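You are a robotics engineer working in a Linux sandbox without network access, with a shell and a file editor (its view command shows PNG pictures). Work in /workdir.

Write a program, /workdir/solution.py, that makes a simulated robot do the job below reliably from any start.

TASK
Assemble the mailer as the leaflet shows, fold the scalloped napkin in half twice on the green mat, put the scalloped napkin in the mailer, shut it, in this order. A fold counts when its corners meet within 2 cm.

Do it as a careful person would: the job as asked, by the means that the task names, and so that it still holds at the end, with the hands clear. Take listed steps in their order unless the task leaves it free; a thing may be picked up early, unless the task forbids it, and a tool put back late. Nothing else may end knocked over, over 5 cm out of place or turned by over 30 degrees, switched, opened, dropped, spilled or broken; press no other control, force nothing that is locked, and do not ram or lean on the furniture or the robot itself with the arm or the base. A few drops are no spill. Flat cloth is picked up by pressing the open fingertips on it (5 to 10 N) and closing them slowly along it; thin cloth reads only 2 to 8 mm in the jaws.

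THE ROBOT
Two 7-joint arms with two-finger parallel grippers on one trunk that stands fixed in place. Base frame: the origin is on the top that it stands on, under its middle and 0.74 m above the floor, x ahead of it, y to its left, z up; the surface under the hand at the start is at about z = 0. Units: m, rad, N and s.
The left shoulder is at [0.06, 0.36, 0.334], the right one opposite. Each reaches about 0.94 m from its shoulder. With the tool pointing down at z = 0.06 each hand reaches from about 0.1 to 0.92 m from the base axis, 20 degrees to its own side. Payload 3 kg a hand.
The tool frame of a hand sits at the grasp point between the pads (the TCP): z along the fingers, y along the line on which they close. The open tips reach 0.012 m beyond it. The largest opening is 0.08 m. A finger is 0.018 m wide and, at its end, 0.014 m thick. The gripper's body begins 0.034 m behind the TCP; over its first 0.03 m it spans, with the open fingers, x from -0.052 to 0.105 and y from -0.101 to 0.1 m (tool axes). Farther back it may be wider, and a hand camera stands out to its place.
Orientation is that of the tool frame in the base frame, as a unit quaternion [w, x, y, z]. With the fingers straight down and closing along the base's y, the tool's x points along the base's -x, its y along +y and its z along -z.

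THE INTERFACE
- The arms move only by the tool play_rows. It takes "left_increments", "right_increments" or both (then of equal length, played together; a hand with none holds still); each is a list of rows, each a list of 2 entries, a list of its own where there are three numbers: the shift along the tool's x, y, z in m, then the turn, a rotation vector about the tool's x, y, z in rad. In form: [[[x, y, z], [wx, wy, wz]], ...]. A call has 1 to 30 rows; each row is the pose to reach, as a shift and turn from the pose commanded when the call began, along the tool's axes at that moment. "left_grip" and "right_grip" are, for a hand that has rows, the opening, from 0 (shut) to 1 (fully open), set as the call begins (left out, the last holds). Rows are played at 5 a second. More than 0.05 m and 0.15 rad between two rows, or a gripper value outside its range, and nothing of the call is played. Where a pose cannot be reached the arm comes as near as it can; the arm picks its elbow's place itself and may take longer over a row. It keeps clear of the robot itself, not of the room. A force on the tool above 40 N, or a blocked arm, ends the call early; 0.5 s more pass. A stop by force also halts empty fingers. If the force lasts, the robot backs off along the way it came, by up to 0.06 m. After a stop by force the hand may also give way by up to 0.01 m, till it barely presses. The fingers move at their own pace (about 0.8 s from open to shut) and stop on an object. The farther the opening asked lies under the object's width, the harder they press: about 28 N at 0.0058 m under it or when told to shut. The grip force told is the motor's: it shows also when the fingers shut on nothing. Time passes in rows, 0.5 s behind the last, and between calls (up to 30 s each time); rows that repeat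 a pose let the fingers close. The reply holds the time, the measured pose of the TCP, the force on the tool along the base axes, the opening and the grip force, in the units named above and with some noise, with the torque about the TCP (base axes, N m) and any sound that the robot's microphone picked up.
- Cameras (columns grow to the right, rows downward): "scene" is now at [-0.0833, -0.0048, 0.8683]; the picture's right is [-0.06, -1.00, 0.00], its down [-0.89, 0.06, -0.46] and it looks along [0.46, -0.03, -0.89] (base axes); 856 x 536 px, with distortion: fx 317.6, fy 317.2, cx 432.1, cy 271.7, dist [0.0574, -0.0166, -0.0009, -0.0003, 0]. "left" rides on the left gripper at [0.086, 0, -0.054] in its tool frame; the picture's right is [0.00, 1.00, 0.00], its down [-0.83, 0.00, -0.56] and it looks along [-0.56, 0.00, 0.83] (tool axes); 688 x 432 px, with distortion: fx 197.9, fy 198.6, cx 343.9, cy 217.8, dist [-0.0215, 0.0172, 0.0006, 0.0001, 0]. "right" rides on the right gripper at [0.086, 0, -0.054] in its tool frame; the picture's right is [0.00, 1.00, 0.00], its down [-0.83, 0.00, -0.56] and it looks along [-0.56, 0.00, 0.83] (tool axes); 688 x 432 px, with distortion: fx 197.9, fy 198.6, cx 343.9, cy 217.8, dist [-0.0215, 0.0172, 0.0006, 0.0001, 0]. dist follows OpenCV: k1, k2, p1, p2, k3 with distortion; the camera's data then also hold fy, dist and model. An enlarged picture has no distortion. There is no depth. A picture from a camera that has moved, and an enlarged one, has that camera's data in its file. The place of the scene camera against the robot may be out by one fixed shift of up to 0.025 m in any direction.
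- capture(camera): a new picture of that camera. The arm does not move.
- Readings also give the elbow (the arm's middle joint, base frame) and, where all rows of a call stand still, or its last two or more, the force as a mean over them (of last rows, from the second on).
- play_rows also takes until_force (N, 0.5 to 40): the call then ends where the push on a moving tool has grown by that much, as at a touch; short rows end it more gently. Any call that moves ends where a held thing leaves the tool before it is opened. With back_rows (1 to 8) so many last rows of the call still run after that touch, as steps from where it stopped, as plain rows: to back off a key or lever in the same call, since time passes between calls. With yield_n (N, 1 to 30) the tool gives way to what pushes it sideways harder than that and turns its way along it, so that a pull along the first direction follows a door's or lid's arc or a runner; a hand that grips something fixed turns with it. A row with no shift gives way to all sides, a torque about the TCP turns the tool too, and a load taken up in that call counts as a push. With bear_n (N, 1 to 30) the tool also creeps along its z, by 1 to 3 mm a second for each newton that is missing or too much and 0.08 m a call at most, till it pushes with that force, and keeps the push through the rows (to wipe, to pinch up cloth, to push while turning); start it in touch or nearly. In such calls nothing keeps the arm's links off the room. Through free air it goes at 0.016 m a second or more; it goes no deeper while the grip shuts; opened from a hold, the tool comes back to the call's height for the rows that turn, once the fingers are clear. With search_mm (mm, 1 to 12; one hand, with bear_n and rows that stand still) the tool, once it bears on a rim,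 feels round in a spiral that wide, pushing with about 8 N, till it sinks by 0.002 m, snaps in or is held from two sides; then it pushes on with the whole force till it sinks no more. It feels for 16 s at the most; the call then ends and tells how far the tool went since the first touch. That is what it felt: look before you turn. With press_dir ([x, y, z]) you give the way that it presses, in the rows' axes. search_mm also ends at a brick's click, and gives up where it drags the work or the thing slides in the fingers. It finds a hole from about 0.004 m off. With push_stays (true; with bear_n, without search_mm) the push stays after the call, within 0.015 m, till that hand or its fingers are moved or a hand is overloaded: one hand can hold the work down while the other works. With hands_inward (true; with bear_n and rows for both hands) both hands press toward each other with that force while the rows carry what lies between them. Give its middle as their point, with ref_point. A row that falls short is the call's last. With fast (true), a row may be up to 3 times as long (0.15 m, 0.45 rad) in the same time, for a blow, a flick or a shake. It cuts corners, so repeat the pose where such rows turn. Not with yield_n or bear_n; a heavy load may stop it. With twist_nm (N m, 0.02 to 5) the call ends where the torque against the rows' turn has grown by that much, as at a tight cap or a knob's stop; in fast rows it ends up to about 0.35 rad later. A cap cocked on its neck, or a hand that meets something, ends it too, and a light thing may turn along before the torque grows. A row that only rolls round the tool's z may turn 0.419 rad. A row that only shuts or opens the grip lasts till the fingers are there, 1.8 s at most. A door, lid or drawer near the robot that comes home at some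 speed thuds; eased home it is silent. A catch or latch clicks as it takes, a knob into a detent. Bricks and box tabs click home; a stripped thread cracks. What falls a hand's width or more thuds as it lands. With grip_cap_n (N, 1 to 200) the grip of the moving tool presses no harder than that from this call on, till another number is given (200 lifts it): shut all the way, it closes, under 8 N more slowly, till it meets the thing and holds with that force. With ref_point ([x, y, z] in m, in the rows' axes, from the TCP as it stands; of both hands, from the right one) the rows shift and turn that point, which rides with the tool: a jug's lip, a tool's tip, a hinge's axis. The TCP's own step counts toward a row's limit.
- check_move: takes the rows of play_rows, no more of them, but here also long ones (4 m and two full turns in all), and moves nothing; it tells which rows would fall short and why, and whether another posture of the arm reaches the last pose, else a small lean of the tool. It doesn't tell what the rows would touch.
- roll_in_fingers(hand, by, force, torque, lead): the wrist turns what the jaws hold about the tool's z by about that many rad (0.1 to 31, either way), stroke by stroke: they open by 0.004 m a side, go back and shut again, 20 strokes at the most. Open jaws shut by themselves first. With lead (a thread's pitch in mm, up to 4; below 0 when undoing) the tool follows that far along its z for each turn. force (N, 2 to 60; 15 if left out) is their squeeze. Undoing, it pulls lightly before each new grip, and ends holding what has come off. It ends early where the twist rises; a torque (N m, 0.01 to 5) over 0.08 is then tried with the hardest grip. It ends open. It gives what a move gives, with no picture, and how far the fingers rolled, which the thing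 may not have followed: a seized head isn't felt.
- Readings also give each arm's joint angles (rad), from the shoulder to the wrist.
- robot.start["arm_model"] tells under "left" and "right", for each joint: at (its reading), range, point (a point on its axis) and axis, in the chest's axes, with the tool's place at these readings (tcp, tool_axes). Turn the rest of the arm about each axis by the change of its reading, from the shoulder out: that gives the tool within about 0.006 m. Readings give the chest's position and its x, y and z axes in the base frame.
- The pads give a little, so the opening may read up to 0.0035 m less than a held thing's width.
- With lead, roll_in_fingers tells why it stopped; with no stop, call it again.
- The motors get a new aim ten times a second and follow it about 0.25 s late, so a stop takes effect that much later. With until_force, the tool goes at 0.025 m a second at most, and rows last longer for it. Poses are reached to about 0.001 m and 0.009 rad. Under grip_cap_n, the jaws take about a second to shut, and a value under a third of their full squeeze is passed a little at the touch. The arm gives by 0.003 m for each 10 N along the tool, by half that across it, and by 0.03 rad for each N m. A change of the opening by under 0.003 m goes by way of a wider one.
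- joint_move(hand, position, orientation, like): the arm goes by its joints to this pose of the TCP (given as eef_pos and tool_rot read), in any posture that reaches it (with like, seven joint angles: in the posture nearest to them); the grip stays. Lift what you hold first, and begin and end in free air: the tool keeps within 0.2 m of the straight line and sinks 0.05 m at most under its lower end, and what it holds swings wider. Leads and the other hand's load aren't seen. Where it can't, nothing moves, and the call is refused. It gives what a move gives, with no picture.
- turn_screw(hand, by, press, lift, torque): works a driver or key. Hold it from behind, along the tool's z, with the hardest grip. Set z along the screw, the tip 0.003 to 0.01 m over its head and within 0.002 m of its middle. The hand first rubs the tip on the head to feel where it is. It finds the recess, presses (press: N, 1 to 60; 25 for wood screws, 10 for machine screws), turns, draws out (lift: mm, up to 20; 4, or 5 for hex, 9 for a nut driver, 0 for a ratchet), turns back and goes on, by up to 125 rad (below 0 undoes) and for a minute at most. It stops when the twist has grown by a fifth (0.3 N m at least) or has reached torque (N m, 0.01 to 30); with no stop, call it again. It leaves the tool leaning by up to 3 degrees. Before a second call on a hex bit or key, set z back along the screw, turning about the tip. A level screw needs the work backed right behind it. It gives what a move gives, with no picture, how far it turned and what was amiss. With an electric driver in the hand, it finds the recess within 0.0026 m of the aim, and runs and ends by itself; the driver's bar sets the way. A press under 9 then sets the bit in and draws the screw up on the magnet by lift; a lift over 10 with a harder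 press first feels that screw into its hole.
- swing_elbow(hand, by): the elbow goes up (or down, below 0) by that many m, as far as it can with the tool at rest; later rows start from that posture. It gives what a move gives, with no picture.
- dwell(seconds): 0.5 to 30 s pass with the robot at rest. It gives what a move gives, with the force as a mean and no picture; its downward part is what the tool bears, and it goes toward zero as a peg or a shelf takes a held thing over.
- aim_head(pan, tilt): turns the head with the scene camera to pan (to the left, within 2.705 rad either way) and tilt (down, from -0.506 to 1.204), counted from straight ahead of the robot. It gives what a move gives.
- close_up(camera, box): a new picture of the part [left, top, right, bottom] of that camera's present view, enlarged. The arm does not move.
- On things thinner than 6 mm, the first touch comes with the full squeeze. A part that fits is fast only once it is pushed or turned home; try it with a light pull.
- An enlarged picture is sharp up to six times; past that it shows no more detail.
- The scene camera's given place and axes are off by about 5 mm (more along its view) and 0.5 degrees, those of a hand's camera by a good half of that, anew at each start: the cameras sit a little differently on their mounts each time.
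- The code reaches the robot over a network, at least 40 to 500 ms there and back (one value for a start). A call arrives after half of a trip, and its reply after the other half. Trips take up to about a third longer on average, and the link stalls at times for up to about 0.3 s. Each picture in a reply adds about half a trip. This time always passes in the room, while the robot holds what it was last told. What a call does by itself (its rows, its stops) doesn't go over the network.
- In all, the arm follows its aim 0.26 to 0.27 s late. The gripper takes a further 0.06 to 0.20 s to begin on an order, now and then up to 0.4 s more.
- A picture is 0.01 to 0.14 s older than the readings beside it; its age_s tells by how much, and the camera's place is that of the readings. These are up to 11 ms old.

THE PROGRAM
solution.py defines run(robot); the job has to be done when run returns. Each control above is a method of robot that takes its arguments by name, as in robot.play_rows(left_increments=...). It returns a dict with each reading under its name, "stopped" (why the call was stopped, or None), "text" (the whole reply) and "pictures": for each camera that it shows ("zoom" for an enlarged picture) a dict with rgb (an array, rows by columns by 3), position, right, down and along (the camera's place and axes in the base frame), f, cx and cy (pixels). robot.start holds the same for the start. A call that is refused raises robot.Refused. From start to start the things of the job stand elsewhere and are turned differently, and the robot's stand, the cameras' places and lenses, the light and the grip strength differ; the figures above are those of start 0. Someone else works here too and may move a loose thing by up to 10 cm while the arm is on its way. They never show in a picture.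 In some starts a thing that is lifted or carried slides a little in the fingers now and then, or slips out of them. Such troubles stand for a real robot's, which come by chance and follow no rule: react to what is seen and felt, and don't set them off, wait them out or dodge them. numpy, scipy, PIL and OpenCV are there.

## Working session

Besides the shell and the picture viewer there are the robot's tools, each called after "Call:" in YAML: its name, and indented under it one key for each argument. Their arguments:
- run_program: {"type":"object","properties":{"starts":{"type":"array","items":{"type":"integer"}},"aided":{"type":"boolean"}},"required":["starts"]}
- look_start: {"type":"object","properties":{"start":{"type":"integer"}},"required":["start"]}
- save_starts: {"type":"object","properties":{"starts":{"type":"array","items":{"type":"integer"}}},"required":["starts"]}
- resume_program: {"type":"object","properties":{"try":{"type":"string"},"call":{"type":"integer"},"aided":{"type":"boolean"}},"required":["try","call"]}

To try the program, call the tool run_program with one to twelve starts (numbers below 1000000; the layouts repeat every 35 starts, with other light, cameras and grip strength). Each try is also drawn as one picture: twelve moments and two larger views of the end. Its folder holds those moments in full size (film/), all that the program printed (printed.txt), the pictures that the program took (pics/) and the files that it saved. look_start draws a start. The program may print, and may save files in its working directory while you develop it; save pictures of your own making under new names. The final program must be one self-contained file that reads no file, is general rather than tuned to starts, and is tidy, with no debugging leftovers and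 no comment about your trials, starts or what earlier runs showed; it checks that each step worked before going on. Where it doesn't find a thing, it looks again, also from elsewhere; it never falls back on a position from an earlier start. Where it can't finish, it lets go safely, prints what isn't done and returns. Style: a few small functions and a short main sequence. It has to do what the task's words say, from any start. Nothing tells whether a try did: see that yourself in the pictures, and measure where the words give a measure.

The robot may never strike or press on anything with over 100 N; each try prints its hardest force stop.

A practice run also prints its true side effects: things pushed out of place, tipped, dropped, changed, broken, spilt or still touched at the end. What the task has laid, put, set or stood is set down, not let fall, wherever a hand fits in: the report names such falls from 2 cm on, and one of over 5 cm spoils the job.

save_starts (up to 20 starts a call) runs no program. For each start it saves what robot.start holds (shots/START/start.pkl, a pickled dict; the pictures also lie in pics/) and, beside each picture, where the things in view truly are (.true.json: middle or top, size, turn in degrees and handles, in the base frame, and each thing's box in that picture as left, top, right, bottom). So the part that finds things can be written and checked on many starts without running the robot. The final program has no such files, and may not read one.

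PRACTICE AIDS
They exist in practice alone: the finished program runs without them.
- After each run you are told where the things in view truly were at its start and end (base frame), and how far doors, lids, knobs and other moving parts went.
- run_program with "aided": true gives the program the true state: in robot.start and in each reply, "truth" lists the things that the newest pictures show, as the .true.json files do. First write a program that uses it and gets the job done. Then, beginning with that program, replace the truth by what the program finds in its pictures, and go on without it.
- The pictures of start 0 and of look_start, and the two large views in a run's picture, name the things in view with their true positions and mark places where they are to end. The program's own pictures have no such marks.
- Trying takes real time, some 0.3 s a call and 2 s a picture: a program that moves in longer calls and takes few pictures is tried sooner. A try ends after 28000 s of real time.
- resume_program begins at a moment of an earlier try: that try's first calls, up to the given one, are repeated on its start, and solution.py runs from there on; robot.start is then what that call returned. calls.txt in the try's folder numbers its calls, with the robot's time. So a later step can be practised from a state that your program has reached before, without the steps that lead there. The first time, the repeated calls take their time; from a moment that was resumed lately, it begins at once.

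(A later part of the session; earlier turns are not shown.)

```bash
cd /workdir; wc -l src/*.py dev/*.py; cat dev/mk.sh
```

```text
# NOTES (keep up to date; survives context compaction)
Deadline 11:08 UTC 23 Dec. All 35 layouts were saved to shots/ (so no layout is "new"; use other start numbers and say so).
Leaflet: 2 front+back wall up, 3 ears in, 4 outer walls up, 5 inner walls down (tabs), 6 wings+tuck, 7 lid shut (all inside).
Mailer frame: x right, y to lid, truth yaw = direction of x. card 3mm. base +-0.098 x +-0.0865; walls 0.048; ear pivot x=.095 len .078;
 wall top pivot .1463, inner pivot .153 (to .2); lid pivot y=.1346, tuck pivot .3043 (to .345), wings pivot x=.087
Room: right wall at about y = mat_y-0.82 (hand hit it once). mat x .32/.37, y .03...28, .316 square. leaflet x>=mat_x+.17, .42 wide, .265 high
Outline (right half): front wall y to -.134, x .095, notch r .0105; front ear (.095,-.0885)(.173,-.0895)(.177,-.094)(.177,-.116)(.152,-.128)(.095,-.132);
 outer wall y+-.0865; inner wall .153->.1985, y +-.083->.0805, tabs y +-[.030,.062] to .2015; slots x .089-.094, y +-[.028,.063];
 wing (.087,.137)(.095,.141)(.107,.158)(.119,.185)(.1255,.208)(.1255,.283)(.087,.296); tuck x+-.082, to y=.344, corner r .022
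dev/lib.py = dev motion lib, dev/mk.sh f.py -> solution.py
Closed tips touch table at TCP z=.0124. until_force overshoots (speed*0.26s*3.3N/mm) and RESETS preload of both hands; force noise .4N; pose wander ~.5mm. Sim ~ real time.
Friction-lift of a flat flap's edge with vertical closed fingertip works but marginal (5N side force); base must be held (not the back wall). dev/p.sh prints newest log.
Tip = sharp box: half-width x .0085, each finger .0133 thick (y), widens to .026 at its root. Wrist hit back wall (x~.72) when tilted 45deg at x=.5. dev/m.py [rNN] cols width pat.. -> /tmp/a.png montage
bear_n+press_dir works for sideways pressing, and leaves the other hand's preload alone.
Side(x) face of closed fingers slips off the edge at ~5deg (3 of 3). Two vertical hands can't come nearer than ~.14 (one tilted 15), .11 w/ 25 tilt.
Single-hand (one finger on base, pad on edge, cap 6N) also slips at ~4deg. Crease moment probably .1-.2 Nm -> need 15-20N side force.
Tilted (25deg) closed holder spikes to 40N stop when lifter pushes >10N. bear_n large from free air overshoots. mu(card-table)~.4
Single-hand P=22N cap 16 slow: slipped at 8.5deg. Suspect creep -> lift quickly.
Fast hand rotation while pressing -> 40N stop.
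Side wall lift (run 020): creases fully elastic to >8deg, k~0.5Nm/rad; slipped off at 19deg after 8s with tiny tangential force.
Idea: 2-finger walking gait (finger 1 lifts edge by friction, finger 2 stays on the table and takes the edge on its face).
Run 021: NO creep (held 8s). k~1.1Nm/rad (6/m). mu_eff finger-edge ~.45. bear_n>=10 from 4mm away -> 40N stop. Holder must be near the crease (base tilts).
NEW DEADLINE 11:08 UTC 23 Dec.
Runs 022/023: finger 1 corner lift works (8deg, or 15mm with base tilting), but handover to finger 2 dropped the edge twice.
Run 024: gait WORKS when preload is kept (total stiffness only ~2.3N/mm since the blank gives with the holder) -> use 3mm preload.
Run 025 (dev/gait_ok.py): front wall to 92deg OK with gait. Yield ~0.27Nm (6N at edge) from 17deg. Springs back 92 -> 48 (no time dependence).
   349 src/box.py
    66 src/card.py
   202 src/core.py
   146 src/main.py
    83 src/napkin.py
   380 src/plan.py
   121 dev/aid.py
    97 dev/aid_old.py
   312 dev/box_ok_051.py
    11 dev/c1.py
    29 dev/e1.py
    26 dev/e2.py
    20 dev/e3.py
    35 dev/e4.py
    23 dev/e5.py
    22 dev/e6.py
    40 dev/e7.py
    20 dev/e8.py
     8 dev/ed.py
    64 dev/explore.py
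    10 dev/f1.py
     8 dev/f2.py
     8 dev/f3.py
    24 dev/f4.py
    11 dev/f5.py
    22 dev/f6.py
     9 dev/f7.py
     7 dev/f8.py
    19 dev/g1.py
    40 dev/gait_ok.py
    18 dev/geo.py
   104 dev/lib.py
    19 dev/m.py
   105 dev/mock.py
    25 dev/n1.py
   101 dev/n10.py
    27 dev/n2.py
    37 dev/n3.py
    58 dev/n4.py
    28 dev/n5.py
    64 dev/n6.py
    55 dev/n7.py
    82 dev/n8.py
    76 dev/n9.py
   104 dev/place.py
    14 dev/t.py
  3129 total
#!/bin/bash
# usage: mk.sh file...  -> solution.py = sources + aid + files
cd /workdir; cat src/core.py src/card.py src/plan.py src/box.py src/napkin.py $(ls src/see.py 2>/dev/null) src/main.py dev/aid.py "$@" > solution.py
```

```bash
cd /workdir; cat src/core.py src/card.py
```

```text
import cv2
import numpy as np
from scipy.spatial.transform import Rotation

HANDS = ('left', 'right')
UP, ACROSS = np.array([0., 0., 1.]), np.array([1., 0., 0.])
TIP = 0.0124          # finger ends beyond the TCP
HALF = 0.0085         # half the width of a finger
THICK = 0.0133        # thickness of a finger end
CARD = 0.003
GIVE = np.array([0.00015, 0.00015, 0.0003])     # how far an arm yields to a newton


class Failed(Exception):
    """A step that could not be completed."""


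# ---------------------------------------------------------------- geometry

def vec(*values):
    return np.array(values, float)


def sin(degrees):
    return np.sin(np.radians(degrees))


def cos(degrees):
    return np.cos(np.radians(degrees))


def wrap(degrees):
    return (degrees + 180) % 360 - 180


def heading(v):
    return np.degrees(np.arctan2(v[1], v[0]))


def shift(x=0., y=0., z=0.):
    pose = np.eye(4)
    pose[:3, 3] = x, y, z
    return pose


def spin(axis, degrees, about=(0, 0, 0)):
    pose = np.eye(4)
    pose[:3, :3] = Rotation.from_rotvec(np.radians(degrees) * vec(*axis)).as_matrix()
    pose[:3, 3] = about - pose[:3, :3] @ about
    return pose


def flat(x, y, yaw):
    return shift(x, y) @ spin(UP, yaw)


def apply(pose, points):
    return np.asarray(points, float) @ pose[:3, :3].T + pose[:3, 3]


def tool(at, facing, lean=0., toward=0., point=(0, 0, 0), nod=0.):
    """Pose of a hand that has `point` (tool axes, from between the finger ends) at `at`.

    `facing` is the direction of its camera side; the wrist leans by `nod` that way and by `lean` to `toward`.
    """
    turn = spin((-sin(toward), cos(toward), 0), lean) @ spin(UP, facing) @ spin((0, 1, 0), nod)
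    return shift(*at) @ turn @ np.diag([1., -1, -1, 1]) @ shift(-point[0], -point[1], -point[2] - TIP)


def mirror(pose, side):
    """The same hand pose for the other side of the y axis, when `side` is -1."""
    return np.diag([side, 1, 1, 1.]) @ pose @ np.diag([1, side, 1, 1.])


def between(a, b, t):
    pose = np.eye(4)
    turn = Rotation.from_matrix(a[:3, :3].T @ b[:3, :3]).as_rotvec()
    pose[:3, :3] = a[:3, :3] @ Rotation.from_rotvec(turn * t).as_matrix()
    pose[:3, 3] = a[:3, 3] + t * (b[:3, 3] - a[:3, 3])
    return pose


def gap(a, b):
    turn = Rotation.from_matrix(a[:3, :3].T @ b[:3, :3]).magnitude()
    return np.linalg.norm(a[:3, 3] - b[:3, 3]), turn


# ---------------------------------------------------------------- moving the arms

class Rig:
    """The robot, with the pose that each hand was last told to take."""

    def __init__(self, robot):
        self.robot = robot
        self.now = robot.start
        self.aim = {hand: self.pose(hand) for hand in HANDS}
        self.swing = {'left': 0., 'right': 0.}
        self.box, self.folds = None, dict.fromkeys(PANELS, 0.)
        self.holder, self.clicked, self.packed, self.keep_off = None, set(), False, 0.

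    def call(self, control, **arguments):
        try:
            reply = getattr(self.robot, control)(**arguments)
        except self.robot.Refused as refusal:
            raise Failed('%s was refused: %s' % (control, refusal))
        if 'left_eef_pos' in reply:
            self.now = reply
        return reply

    def pose(self, hand):
        w, x, y, z = self.now[hand + '_tool_rot']
        pose = shift(*self.now[hand + '_eef_pos'])
        pose[:3, :3] = Rotation.from_quat([x, y, z, w]).as_matrix()
        return pose

    def force(self, hand):
        return vec(*self.now[hand + '_ft_force'])

    def width(self, hand):
        return self.now[hand + '_gripper_width']

    def heard(self, sound):
        return any(line.startswith('heard') and sound in line for line in self.now['text'].splitlines())

    def move(self, paths, speed=0.2, rate=0.7, rest=0, grip=None, folding=(), **options):
        """Lead the hands through their lists of poses together.

        `grip` maps hands to openings, `folding` creases to the angles that the move leaves them at.
        """
        self.folds.update(folding)
        paths = {hand: [self.aim[hand]] + list(path) for hand, path in paths.items()}
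        rows = {hand: [] for hand in paths}
        for i in range(max(map(len, paths.values())) - 1):
            legs = {hand: (path[min(i, len(path) - 1)], path[min(i + 1, len(path) - 1)])
                    for hand, path in paths.items()}
            seconds = max(max(far / speed, turn / rate) for far, turn in (gap(*leg) for leg in legs.values()))
            count = max(1, int(np.ceil(5 * seconds - 0.01)))
            for hand, leg in legs.items():
                rows[hand] += [between(*leg, k / count) for k in range(1, count + 1)]
        rows = {hand: poses + poses[-1:] * rest for hand, poses in rows.items()}
        for first in range(0, max(map(len, rows.values())), 30):
            self.play({hand: poses[first:first + 30] for hand, poses in rows.items()}, grip or {}, options)
            grip = None

    def play(self, rows, grip, options, again=1):
        """Play up to 30 rows; after a jolt that has passed, the hands go on to where they were meant to."""
        arguments = dict(options)
        for hand, poses in rows.items():
            steps = [np.linalg.inv(self.aim[hand]) @ pose for pose in poses]
            arguments[hand + '_increments'] = [
                [step[:3, 3].tolist(), Rotation.from_matrix(step[:3, :3]).as_rotvec().tolist()] for step in steps]
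            if hand in grip:
                arguments[hand + '_grip'] = float(np.clip(grip[hand] / 0.08, 0, 1))
        stopped = self.call('play_rows', **arguments)['stopped']
        if not stopped:
            self.aim.update({hand: self.pose(hand) if 'bear_n' in options else poses[-1]
                             for hand, poses in rows.items()})
            return
        count = len(next(iter(rows.values())))
        meant = {hand: rows.get(hand, [self.aim[hand]] * count) for hand in HANDS}
        self.aim = {hand: self.pose(hand) for hand in HANDS}
        if not again:
            raise Failed('a move was stopped: %s' % stopped)
        row = int(np.argmin([sum(np.dot(gap(self.aim[hand], meant[hand][i]), (1, 0.1)) for hand in rows)
                             for i in range(count)]))
        back = max(gap(self.aim[hand], meant[hand][row])[0] for hand in HANDS)
        steps = np.linspace(0, 1, int(back / 0.006) + 3)[1:]
        self.play({hand: [between(self.aim[hand], meant[hand][row], t) for t in steps] for hand in HANDS}, {}, {}, 0)
        self.play({hand: poses[row:] for hand, poses in rows.items()}, grip, options, 0)

    def settle(self, hand):
        """Take the aim of a hand at rest from its readings, which clears what has crept in."""
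        self.aim[hand] = shift(*-GIVE * self.force(hand)) @ self.pose(hand)

    def swing_to(self, hand, goal):
        """Go by the joints to the posture `goal`, or lead the hand along that way if the robot sees none."""
        poses = self.arms[hand].forward(np.linspace(self.now[hand + '_joint angles'], goal, 8)[1:])[0]
        turn = np.roll(Rotation.from_matrix(poses[-1, :3, :3]).as_quat(), 1)
        try:
            reply = self.call('joint_move', hand=hand, position=poses[-1, :3, 3].tolist(), orientation=turn.tolist(),
                              like=goal.tolist())
        except Failed:
            return self.go(hand, *poses, speed=0.15, rate=0.6)
        self.aim[hand] = self.pose(hand)
        if reply['stopped']:
            raise Failed('a move was stopped: %s' % reply['stopped'])

    def go(self, hand, *poses, grip=None, **options):
        self.move({hand: poses}, grip=None if grip is None else {hand: grip}, **options)

    def set_grip(self, hand, opening, rest=4):
        self.go(hand, self.aim[hand], grip=opening, rest=rest)

    def grasp(self, hand, what):
        self.set_grip(hand, 0)
        if not 0.001 < self.width(hand) < 0.008:
            raise Failed('the %s hand did not get hold of %s' % (hand, what))

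    def press(self, hand, touching, newtons):
        """From just above, come down to the pose `touching` and keep a push there."""
        self.go(hand, shift(z=0.004) @ touching, speed=0.08)
        self.go(hand, shift(z=-0.0005 * newtons) @ touching, speed=0.01, rest=1)


# ---------------------------------------------------------------- the mailer
# Mailer frame: origin on the table under the middle of the base, x to its right, y to its lid.

WALL_Y = 0.0865       # front and back creases
WALL = 0.0475         # height of the front wall
LID_REACH = 0.2575    # from the back crease to the edge of the tuck


def both_halves(half):
    return half + [(-x, y) for x, y in half[::-1]]


def card_panels():
    """Panel name: parent, a point of its crease, the way it runs from there, flat outline."""
    panels = {
        'base': (None, (0, 0), (1, 0), both_halves([(.098, -.0865), (.098, .0865)])),
        'front': ('base', (0, -.0865), (0, -1), both_halves([(.095, -.0865), (.095, -.134), (.0105, -.134),
                                                            (.0074, -.1266), (.001, -.1235)])[::-1]),
        'back': ('base', (0, .0865), (0, 1), both_halves([(.095, .0865), (.095, .1346)])),
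        'lid': ('back', (0, .1346), (0, 1), both_halves([(.087, .1346), (.087, .3043)])),
        'tuck': ('lid', (0, .3043), (0, 1), both_halves([(.082, .3043), (.082, .322), (.079, .333),
                                                        (.071, .341), (.06, .344)]))}
    ear = [(.095, .0885), (.173, .0895), (.177, .094), (.177, .116), (.152, .128), (.095, .132)]
    sided = {
        'front ear': ('front', .095, [(x, -y) for x, y in ear]),
        'back ear': ('back', .095, ear),
        'outer': ('base', .098, [(.098, -.0865), (.1463, -.0865), (.1463, .0865), (.098, .0865)]),
        'top': ('outer', .1463, [(.1463, -.083), (.153, -.083), (.153, .083), (.1463, .083)]),
        'inner': ('top', .153, [(.153, -.083), (.1985, -.0805), (.1985, -.062), (.2015, -.06), (.2015, -.032),
                                (.1985, -.03), (.1985, .03), (.2015, .032), (.2015, .06), (.1985, .062),
                                (.1985, .0805), (.153, .083)]),
        'wing': ('lid', .087, [(.087, .137), (.095, .141), (.107, .158), (.119, .185), (.1255, .208),
                               (.1255, .283), (.087, .296)])}
    for side in (1, -1):
        for name, (parent, crease, outline) in sided.items():
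            panels[name, side] = (parent if parent in panels else (parent, side), (side * crease, 0), (side, 0),
                                  [(side * x, y) for x, y in outline])
    return panels


PANELS = card_panels()


def panel_poses(box, folds):
    """Where each panel has been taken from its flat place, with the creases at the angles `folds`."""
    poses = {None: box}
    for name, (parent, crease, way, _) in PANELS.items():
        poses[name] = poses[parent] @ spin((way[1], -way[0], 0), folds.get(name, 0), (*crease, CARD / 2))
    return poses


def card_points(box, folds, above=-1.):
    """Points spread over the card, leaving out those lower than `above`."""
    points = []
    for name, pose in panel_poses(box, folds).items():
        if name:
            rim = np.array(PANELS[name][3])
            rim = np.concatenate([np.linspace(a, b, int(np.linalg.norm(b - a) / 0.03) + 1, endpoint=False)
                                  for a, b in zip(rim, np.roll(rim, -1, 0))])
            spread = np.concatenate([rim, (rim[::2] + rim.mean(0)) / 2, [rim.mean(0)]])
            points.append(apply(pose, np.c_[spread, np.full(len(spread), CARD / 2)]))
    points = np.concatenate(points)
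    points = points[points[:, 2] > above]
    return points[np.unique(np.round(points / 0.012), axis=0, return_index=True)[1]]
```

```bash
cd /workdir; cat src/plan.py
```

```text
# ---------------------------------------------------------------- reach and clearance

BACK_WALL, SIDE_WALL = 0.38, 0.83     # from the middle of the mat
MAT = 0.158                           # half its size
CLEAR, AMPLE = 0.03, 0.04             # room to spare that will do, and past which more is no better
GRIPS = [('left', -1), ('right', 1), ('left', 1), ('right', -1)]     # hand and end of the front wall
STRETCHED = 0.467                     # elbow angle of an arm at its full length


class Arm:
    """Kinematics of one arm, for many postures at once."""

    def __init__(self, start, hand):
        model, chest = start['arm_model'][hand], vec(*start['chest position'])
        self.side = 1 if hand == 'left' else -1
        self.zero = vec(*model['at'])
        self.low, self.high = np.transpose(model['range'])
        self.points = model['point'] + chest
        self.axes = model['axis'] / np.linalg.norm(model['axis'], axis=1, keepdims=True)
        self.tool = shift(*(model['tcp'] + chest))
        self.tool[:3, :3] = Rotation.from_matrix(np.transpose(model['tool_axes'])).as_matrix()
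        self.inward = -self.side * np.sign(self.forward(np.array([[0, 0, 0, 1.5, 0, 1.5, 0]]))[2][5, 0, 1])

    def forward(self, q):
        """Tool poses, and a point and the direction of every joint axis."""
        pose, points, axes = np.tile(np.eye(4), (len(q), 1, 1)), [], []
        for point, axis, angle in zip(self.points, self.axes, (q - self.zero).T):
            points.append(pose[:, :3] @ np.r_[point, 1])
            axes.append(pose[:, :3, :3] @ axis)
            joint = np.tile(np.eye(4), (len(q), 1, 1))
            joint[:, :3, :3] = Rotation.from_rotvec(np.outer(angle, axis)).as_matrix()
            joint[:, :3, 3] = point - joint[:, :3, :3] @ point
            pose = pose @ joint
        return pose @ self.tool, np.array(points), np.array(axes)

    def solve(self, q, goals, rounds=4, swing=None):
        """Postures near `q` that reach the goals, and by how much they miss them.

        `swing` asks for an elbow that far out of the upright plane through shoulder and wrist.
        """
        low, high = self.low + 0.02, self.high - 0.02
        for left in range(rounds, -1, -1):
            pose, points, axes = self.forward(q)
            turn = Rotation.from_matrix(goals[:, :3, :3] @ pose[:, :3, :3].transpose(0, 2, 1)).as_rotvec()
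            error = np.c_[goals[:, :3, 3] - pose[:, :3, 3], 0.3 * turn]
            if not left:
                return q, np.linalg.norm(error, axis=1)
            slope = np.concatenate([np.cross(axes, pose[:, :3, 3] - points), 0.3 * axes], 2).transpose(1, 2, 0)
            eased = (slope * np.clip(np.minimum(q - low, high - q) / 0.3, 0.02, 1)[:, None]).transpose(0, 2, 1)
            inverse = eased @ np.linalg.inv(slope @ eased + 1e-4 * np.eye(6))
            drift = 0.3 * (np.maximum(0, 0.5 - q + low) - np.maximum(0, 0.5 - high + q))
            if swing is not None:
                out = np.cross(UP, points[5] - points[0]) * self.side
                out /= np.linalg.norm(out, axis=1, keepdims=True)
                lever = (np.cross(axes[:3], points[3] - points[:3]) * out).sum(2).T
                drift[:, :3] += 10 * lever * (swing - ((points[3] - points[0]) * out).sum(1))[:, None]
            step = (inverse @ error[..., None] + (left > 2) * (np.eye(7) - inverse @ slope) @ drift[..., None])[..., 0]
            q = np.clip(q + step / np.maximum(1, abs(step).max(1, keepdims=True) / 0.3), low, high)

    def reach(self, goals, swing=0.):
        """Elbow-up postures for the goals, found afresh."""
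        wrist = goals[:, :3, 3] - 0.2 * goals[:, :3, 2] - self.points[0]
        q = np.tile([0, 0.3, 0, 2.2, 0, 0.64, 0], (len(goals), 1))
        q[:, 0] = np.arctan2(wrist[:, 1], wrist[:, 0]) * np.sign(self.axes[0, 2])
        pose, _, axes = self.forward(q)
        roll = np.radians(facing_of(goals) - facing_of(pose)) * np.sign(axes[6, :, 2])
        middle = (self.low[6] + self.high[6]) / 2
        q[:, 6] = (roll - middle + np.pi) % (2 * np.pi) - np.pi + middle
        return self.solve(np.clip(q, self.low + 0.05, self.high - 0.05), goals, 14, swing)[0]

    def balls(self, q):
        """The arm as balls (x, y, z, radius): 4 column, 4 upper arm, 13 forearm, 15 hand, 2 fingers."""
        pose, p, a = self.forward(q)
        bulge = p[5] + 0.075 * self.inward * a[5]

        def hand(x, y, z):
            return pose[:, :3] @ (x, y, z, 1)
        links = [(p[0] - 0.22 * UP, p[0], .085, 4), (p[1], p[2], .075, 4),
                 (p[3] - .055 * a[3], p[3] + .055 * a[3], .065, 2), (bulge + .4 * (p[3] - p[5]), bulge, .05, 3),
                 (p[3], p[4], .065, 6), (p[5] - .03 * a[5], p[5] + .03 * a[5], .06, 2),
                 (hand(0, 0, -.25), hand(0, 0, -.12), .052, 4), (hand(.085, 0, -.068),) * 2 + (.022, 1),
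                 (hand(-.02, -.075, -.061), hand(-.02, .075, -.061), .027, 5),
                 (hand(.01, -.075, -.061), hand(.01, .075, -.061), .027, 5),
                 (hand(0, -.04, 0), hand(0, .04, 0), .012, 2)]
        return np.stack([np.c_[start + t * (end - start), np.full(len(q), radius)]
                         for start, end, radius, count in links for t in np.linspace(0, 1, count)], 1)


def facing_of(poses):
    """Direction of the camera side of hands, as it would be if they stood upright."""
    x, z = poses[..., :3, 0], poses[..., :3, 2]
    x = x - x[..., 2:] * (z - UP) / (z[..., 2:] - 1)
    return np.degrees(np.arctan2(x[..., 1], x[..., 0]))


def as_balls(points):
    return np.concatenate([points, np.zeros(points.shape[:-1] + (1,))], -1)


def seen_from(places, balls):
    return np.concatenate([(balls[..., :3] - places[:, None, :3, 3]) @ places[:, :3, :3], balls[..., 3:]], -1)


def apart(a, b):
    """Least gap between two sets of balls, for each of many cases."""
    centres = a[..., :, None, :3].astype('f4') - b[..., None, :, :3].astype('f4')
    gaps = np.sqrt(np.einsum('...i,...i', centres, centres)) - a[..., :, None, 3] - b[..., None, :, 3]
    return gaps.min((-1, -2), initial=1.)


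def room_gap(rig, balls):
    x, y, z, radius = np.moveaxis(balls, -1, 0)
    front, end = rig.leaflet
    leaflet = np.linalg.norm(np.maximum(0, [0.93 * (front + 0.4 * z - x), end - y, z - 0.265]), axis=0) + 0.01
    return (np.min([rig.mat[0] + BACK_WALL - x, y - rig.mat[1] + SIDE_WALL - 0.015, leaflet], 0) - radius).min(-1)


def arm_gap(rig, hand, q):
    """How much an arm in the postures `q` has to spare, and its balls."""
    arm = rig.arms[hand]
    balls = arm.balls(q)
    pole = np.hypot(balls[:, 8:, 0] + 0.05, balls[:, 8:, 1]) - balls[:, 8:, 3] - 0.02
    bend = q[:, 3] - STRETCHED
    return np.min([0.4 * np.minimum(q - arm.low, arm.high - q).min(1) - 0.01, 0.09 * bend * abs(bend) + 0.014,
                   apart(balls[:, 19:], balls[:, :5]), room_gap(rig, balls[:, 8:]), pole.min(1)], 0), balls


def posture(rig, hand):
    return np.array([rig.now[hand + '_joint angles']])


def other(hand):
    return HANDS[hand == 'left']


def raised(arm, q, pose, heights=(0.07, 0.12, 0.18, 0.25, 0.32)):
    """Postures with the hand lifted from `pose` to each of the heights."""
    found = []
    for height in heights:
        q = arm.solve(q, (shift(z=max(0., height - pose[2, 3])) @ pose)[None], 6)[0]
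        found.append(q[0])
    return found


def best_route(rig, hand, goal):
    """Postures on the way up, across and down to `goal` that keep clear of things; and the room to spare."""
    arm, start = rig.arms[hand], posture(rig, hand)
    end = arm.reach(goal[None], rig.swing[hand])
    ups, downs = raised(arm, start, rig.aim[hand]), raised(arm, end, goal)
    middles = np.array([(up + down) / 2 for up in ups for down in downs])
    poses = arm.forward(middles)[0]
    detours = [arm.solve(middles, shift(*by) @ poses, 6, rig.swing[hand])[0]
               for by in ((0, 0, .1), (.12, 0, 0), (-.12, 0, 0), (0, .12, 0), (0, -.12, 0))]
    routes = np.array([(start[0], ups[i // len(downs)], middle, downs[i % len(downs)], end[0])
                       for some in [middles] + detours for i, middle in enumerate(some)])
    card = as_balls(card_points(rig.box, rig.folds, 0.02))
    neighbour = rig.arms[other(hand)].balls(posture(rig, other(hand)))[0]
    spare, tips = np.ones(len(routes)), []
    for leg, count in enumerate((2, 8, 8, 3)):
        for t in np.linspace(0, 1, count + 1)[:-1] + 0.5 / count:
            room, balls = arm_gap(rig, hand, (1 - t) * routes[:, leg] + t * routes[:, leg + 1])
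            near = apart(balls[:, 8:] if leg in (1, 2) else balls[:, 8:-12], card) + 0.01
            low = balls[:, -12:, 2].min(1) - 0.02 if leg in (1, 2) else room
            spare = np.min([spare, room, near, low, apart(balls[:, 8:], neighbour) + 0.01], 0)
            tips.append(balls[:, -1, :3])
    effort = np.linalg.norm(np.diff(tips, axis=0), axis=2).sum(0) + 0.2 * (np.arange(len(routes)) >= len(middles))
    best = np.argmin(effort + 30 * np.maximum(0, CLEAR - spare))
    return routes[best, [1, 3] if best < len(middles) else [1, 2, 3]], spare[best]


def travel(rig, hand, goal, grip=None):
    if isinstance(rig, Rehearsal):
        return rig.jump(hand, goal)
    far, turn = gap(shift(z=goal[2, 3] - rig.aim[hand][2, 3]) @ rig.aim[hand], goal)
    if far < 0.03 and turn < 0.2:
        return rig.go(hand, shift(z=max(0., rig.aim[hand][2, 3] - goal[2, 3])) @ goal, goal, grip=grip, speed=0.12)
    postures, rig.spare = best_route(rig, hand, goal)
    rise = max(0., rig.arms[hand].forward(postures)[0][0, 2, 3] - rig.aim[hand][2, 3])
    if rise > 0.01 or grip is not None and abs(grip - rig.width(hand)) > 0.005:
        rig.go(hand, shift(z=rise) @ rig.aim[hand], grip=grip)
    for q in postures[1:]:
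        rig.swing_to(hand, q)
    rig.go(hand, goal, grip=grip)


class Rehearsal(Rig):
    """Stands in for the robot and notes the poses that a step asks for, in the mailer's frame."""

    def __init__(self, rig):
        self.box, self.folds, self.packed = np.eye(4), dict(rig.folds), rig.packed
        self.aim, self.moments, self.holder, self.clicked = {}, [], None, set()

    def call(self, control, **arguments):
        pass

    def settle(self, hand):
        pass

    def width(self, hand):
        return CARD

    def force(self, hand):
        return np.zeros(3)

    def heard(self, sound):
        return True

    def jump(self, hand, goal):
        self.aim[hand] = goal
        self.moments.append((hand, goal, True, dict(self.folds)))

    def move(self, paths, folding=(), **_):
        before = dict(self.folds)
        for hand, path in paths.items():
            for part, pose in enumerate(path, 1):
                for name in folding:
                    self.folds[name] = np.interp(part, (0, len(path)), (before.get(name, 0), folding[name]))
                far, turn = gap(pose, [moment[1] for moment in self.moments if moment[0] == hand][-1])
                if far > 0.04 or turn > 0.3:
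                    self.moments.append((hand, pose, False, dict(self.folds)))
            self.aim[hand] = path[-1]


def card_gap(rig, places, folds):
    """How far the card stays from the mat, the room and the right arm's foot, at each of `places`."""
    points = as_balls(card_points(np.eye(4), folds) @ places[:, :3, :3].transpose(0, 2, 1) + places[:, None, :3, 3])
    x, y, z = points[..., 0], points[..., 1], points[..., 2]
    mat = np.maximum(np.maximum(abs(x - rig.mat[0]), abs(y - rig.mat[1])) - MAT - rig.keep_off, z - 0.01) + CLEAR
    foot = np.where(z > 0.01, np.maximum(x - 0.15, abs(y + 0.36) - 0.09) + 0.015, x + 0.1)
    return np.minimum(np.minimum(mat, foot).min(1), room_gap(rig, points) + 0.01)


def arms_gap(left, right):
    """How much there is to spare between the arms; their forearms do not go quite where they are expected."""
    return np.min([apart(left[:, 8:], right[:, :19]) - 0.005, apart(left[:, 8:19], right[:, 19:]),
                   apart(left[:, 19:], right[:, 19:]) + 0.025], 0)


def step_gap(rig, step, places):
    """How much there is to spare when `step` is done with the mailer at each of `places`."""
    trial = Rehearsal(rig)
    step(trial)
    spare, q, balls = {'card': card_gap(rig, places, rig.folds)}, {}, {}

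    def note(kind, room):
        spare[kind] = np.minimum(spare.get(kind, 1), room)
    for hand, pose, afresh, folds in trial.moments:
        arm, goals = rig.arms[hand], places @ pose
        q[hand], miss = arm.solve(arm.reach(goals, rig.swing[hand]) if afresh else q[hand], goals, 5)
        room, balls[hand] = arm_gap(rig, hand, q[hand])
        note(hand, np.where(miss > 0.004, -miss, room))
        links = np.concatenate([some[:, 8:21] for some in balls.values()], 1)
        note('lid', apart(seen_from(places, links), as_balls(card_points(np.eye(4), folds, 0.1))) + 0.01)
        if len(balls) == 2:
            note('arms', arms_gap(balls['left'], balls['right']))
    return AMPLE - np.linalg.norm(np.maximum(0, AMPLE - np.array(list(spare.values()))), axis=0)


def card_clearance(rig, paths, folds):
    """`card_gap` along paths that all begin where the mailer is; what is tight there already does not count."""
    room = np.array([card_gap(rig, path, folds) for path in paths])
    return np.maximum(room, room - min(room[0, 0] - 0.025, 0)) + 0.005


def slide_gap(rig, grip, paths):
    """How much an arm has to spare while it takes the mailer by `grip` along each of the `paths`."""
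    trial = Rehearsal(rig)
    take_front_wall(trial, *grip)
    hand, arm, lid = grip[0], rig.arms[grip[0]], as_balls(card_points(np.eye(4), trial.folds, 0.1))
    q = posture(rig, hand) if grip == rig.holder else arm.reach((rig.box @ trial.held)[None], rig.swing[hand])
    q, spare = np.tile(q, (len(paths), 1)), 1
    for places in paths.swapaxes(0, 1):
        q, miss = arm.solve(q, places @ trial.held, 5)
        room, balls = arm_gap(rig, hand, q)
        spare = np.minimum(spare, np.minimum(np.where(miss > 0.004, -miss, room + 0.01),
                                             apart(seen_from(places, balls[:, 8:21]), lid) + 0.025))
    return spare


def bowed_path(start, end, bow):
    return [shift(*4 * t * (1 - t) * vec(*bow)) @ between(start, end, t) for t in np.linspace(0, 1, 13)]


def best_place(rig, ways, yaws):
    """Which of the `ways` of doing a step has most room, and where the mailer should stand for it.

    Returns the way, the grip on the front wall that takes the mailer there (None if it may stay) and its path.
    """
    here = [step_gap(rig, way, rig.box[None])[0] for way in ways]
    rig.spare = max(here),
    if max(here) < CLEAR:
        places = np.array([flat(x, rig.mat[1] - y, yaw) for x in np.arange(0.28, 0.56, 0.03)
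                           for y in np.arange(0.29, 0.58, 0.03) for yaw in yaws])
        places = places[card_gap(rig, places, rig.folds) > 0.015]
        spare = np.array([step_gap(rig, way, places) for way in ways])
        worth = spare.max(0) - [np.dot(gap(rig.box, place), (0.02, 0.004)) for place in places]
        options = [(i, share, bow) for i in np.argsort(-worth)[:20] if spare[:, i].max() > max(here) + 0.006
                   for share in (1, 0.6, 0.3)[:1 if max(here) > 0 else 3]
                   for bow in ((0, 0), (0, -.05), (.06, -.06), (-.06, -.06), (0, -.12))]
        if options:
            paths = np.array([bowed_path(rig.box, between(rig.box, places[i], share), bow) for i, share, bow in options])
            card = card_clearance(rig, paths, {**rig.folds, 'front': 85}).min(1)
            room = np.minimum([slide_gap(rig, grip, paths) for grip in GRIPS], card)
            score = np.minimum(0.3 * np.minimum(room, AMPLE), 3 * room - 0.054) + np.array([[0.002 * (grip == rig.holder)] for grip in GRIPS]) + [
                worth[i] - 0.008 * (share < 1) - 0.02 * (1 - share) - 0.02 * np.linalg.norm(bow)
                for i, share, bow in options]
            grip, option = np.unravel_index(np.argmax(score), score.shape)
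            if room[grip, option] > min(max(here), 0.02):
                rig.spare += spare[:, options[option][0]].max(), room[grip, option]
                return ways[spare[:, options[option][0]].argmax()], GRIPS[grip], list(paths[option, 1:])
    if max(here) < -0.02:
        raise Failed('there is no room for the hands')
    return ways[np.argmax(here)], None, []


def best_carry(rig, goals):
    """The grip on the flat blank, and its path, that get nearest to one of the places `goals`."""
    paths = np.array([bowed_path(rig.box, goal, bow)
                      for goal in goals for bow in ((0, 0), (0, -.05), (.05, -.03), (.1, -.03))])
    grips = edge_grips()
    room = np.tile(card_clearance(rig, paths, rig.folds), (len(grips), 1))
    q, balls = {}, {}
    for i in range(paths.shape[1]):
        for hand, arm in rig.arms.items():
            poses = np.concatenate([paths[:, i] @ grip[hand] for grip in grips])
            q[hand], miss = arm.solve(q[hand] if i else arm.reach(poses), poses, 5)
            spare, balls[hand] = arm_gap(rig, hand, q[hand])
            off_mat = abs(poses[:, :2, 3] - rig.mat).max(1) - MAT - 0.005
            room[:, i] = np.min([room[:, i], np.where(miss > 0.004, -miss, spare), off_mat], 0)
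        room[:, i] = np.minimum(room[:, i], arms_gap(balls['left'], balls['right']))
    room = np.minimum.accumulate(np.minimum(room, AMPLE), 1).reshape(len(grips), len(paths), -1)
    to_go = np.array([[min(np.dot(gap(place, goal), (1, 0.2)) for goal in goals) for place in path] for path in paths])
    worth = np.minimum(room, 10 * room - 0.22) - 0.5 * (to_go + 0.03 * (to_go > 0.001))
    grip, path, end = np.unravel_index(np.argmax(worth[..., 2:]), worth[..., 2:].shape)
    rig.spare = room[grip, path, end + 2]
    return grips[grip], list(paths[path, 1:end + 3])


def swept(rig, step):
    """The hand that begins `step`, and the room that it and the card take up till the other hand joins in."""
    trial = Rehearsal(rig)
    step(trial)
    first, balls = trial.moments[0][0], []
    arm = rig.arms[first]
    for hand, pose, afresh, folds in trial.moments:
        if hand != first:
            break
        goal = (rig.box @ pose)[None]
        q = arm.solve(arm.reach(goal, rig.swing[hand]) if afresh else q, goal, 5)[0]
        balls += [arm.balls(q)[0, 8:], as_balls(card_points(rig.box, folds, 0.06))]
        if afresh:
            balls.append(arm.balls(arm.solve(q, shift(z=0.1) @ goal, 5)[0])[0, 8:])
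    return first, np.concatenate(balls)


def stand_clear(rig, hand, balls):
    """Take a hand to a resting place, unless it is well away from `balls` already."""
    arm, y = rig.arms[hand], rig.mat[1]
    if apart(arm.balls(posture(rig, hand))[0, 8:], balls) > 0.05:
        return
    if hand == 'left':
        rests = [tool((x, y + by, z), 150) for x, by, z in ((.33, -.03, .2), (.33, .1, .2), (.38, .28, .3))]
    else:
        rests = [tool((x, max(y - by, -0.62), z), 190) for z in (.3, .42, .54) for by in (.55, .66) for x in (.42, .52, .33)]
    room, arms = arm_gap(rig, hand, arm.reach(np.array(rests), rig.swing[hand]))
    travel(rig, hand, rests[np.argmax(np.min([room + 0.025, apart(arms[:, 8:], balls), 0.065 + 0 * room], 0))])


def go_to_view(rig, hand, target, facings):
    """Take a hand to where its camera has a good view of `target`."""
    arm, neighbour = rig.arms[hand], rig.arms[other(hand)].balls(posture(rig, other(hand)))[0]
    offsets = np.array([(x, y, z) for x in (0, .07, .14, -.07) for y in (0, .1, -.1) for z in (.22, .3, .38)])
    poses = np.array([tool(vec(*target[:2], 0) + offset, facing) for facing in facings for offset in offsets])
    q, miss = arm.solve(arm.reach(poses), poses)
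    room, balls = arm_gap(rig, hand, q)
    card = as_balls(card_points(rig.box, rig.folds, 0.02))
    room = np.min([room, apart(balls[:, 8:], card), apart(balls[:, 8:], neighbour), 0.04 - 20 * miss], 0)
    travel(rig, hand, poses[np.argmax(20 * room - np.tile(np.linalg.norm(offsets, axis=1), len(facings)))])
```

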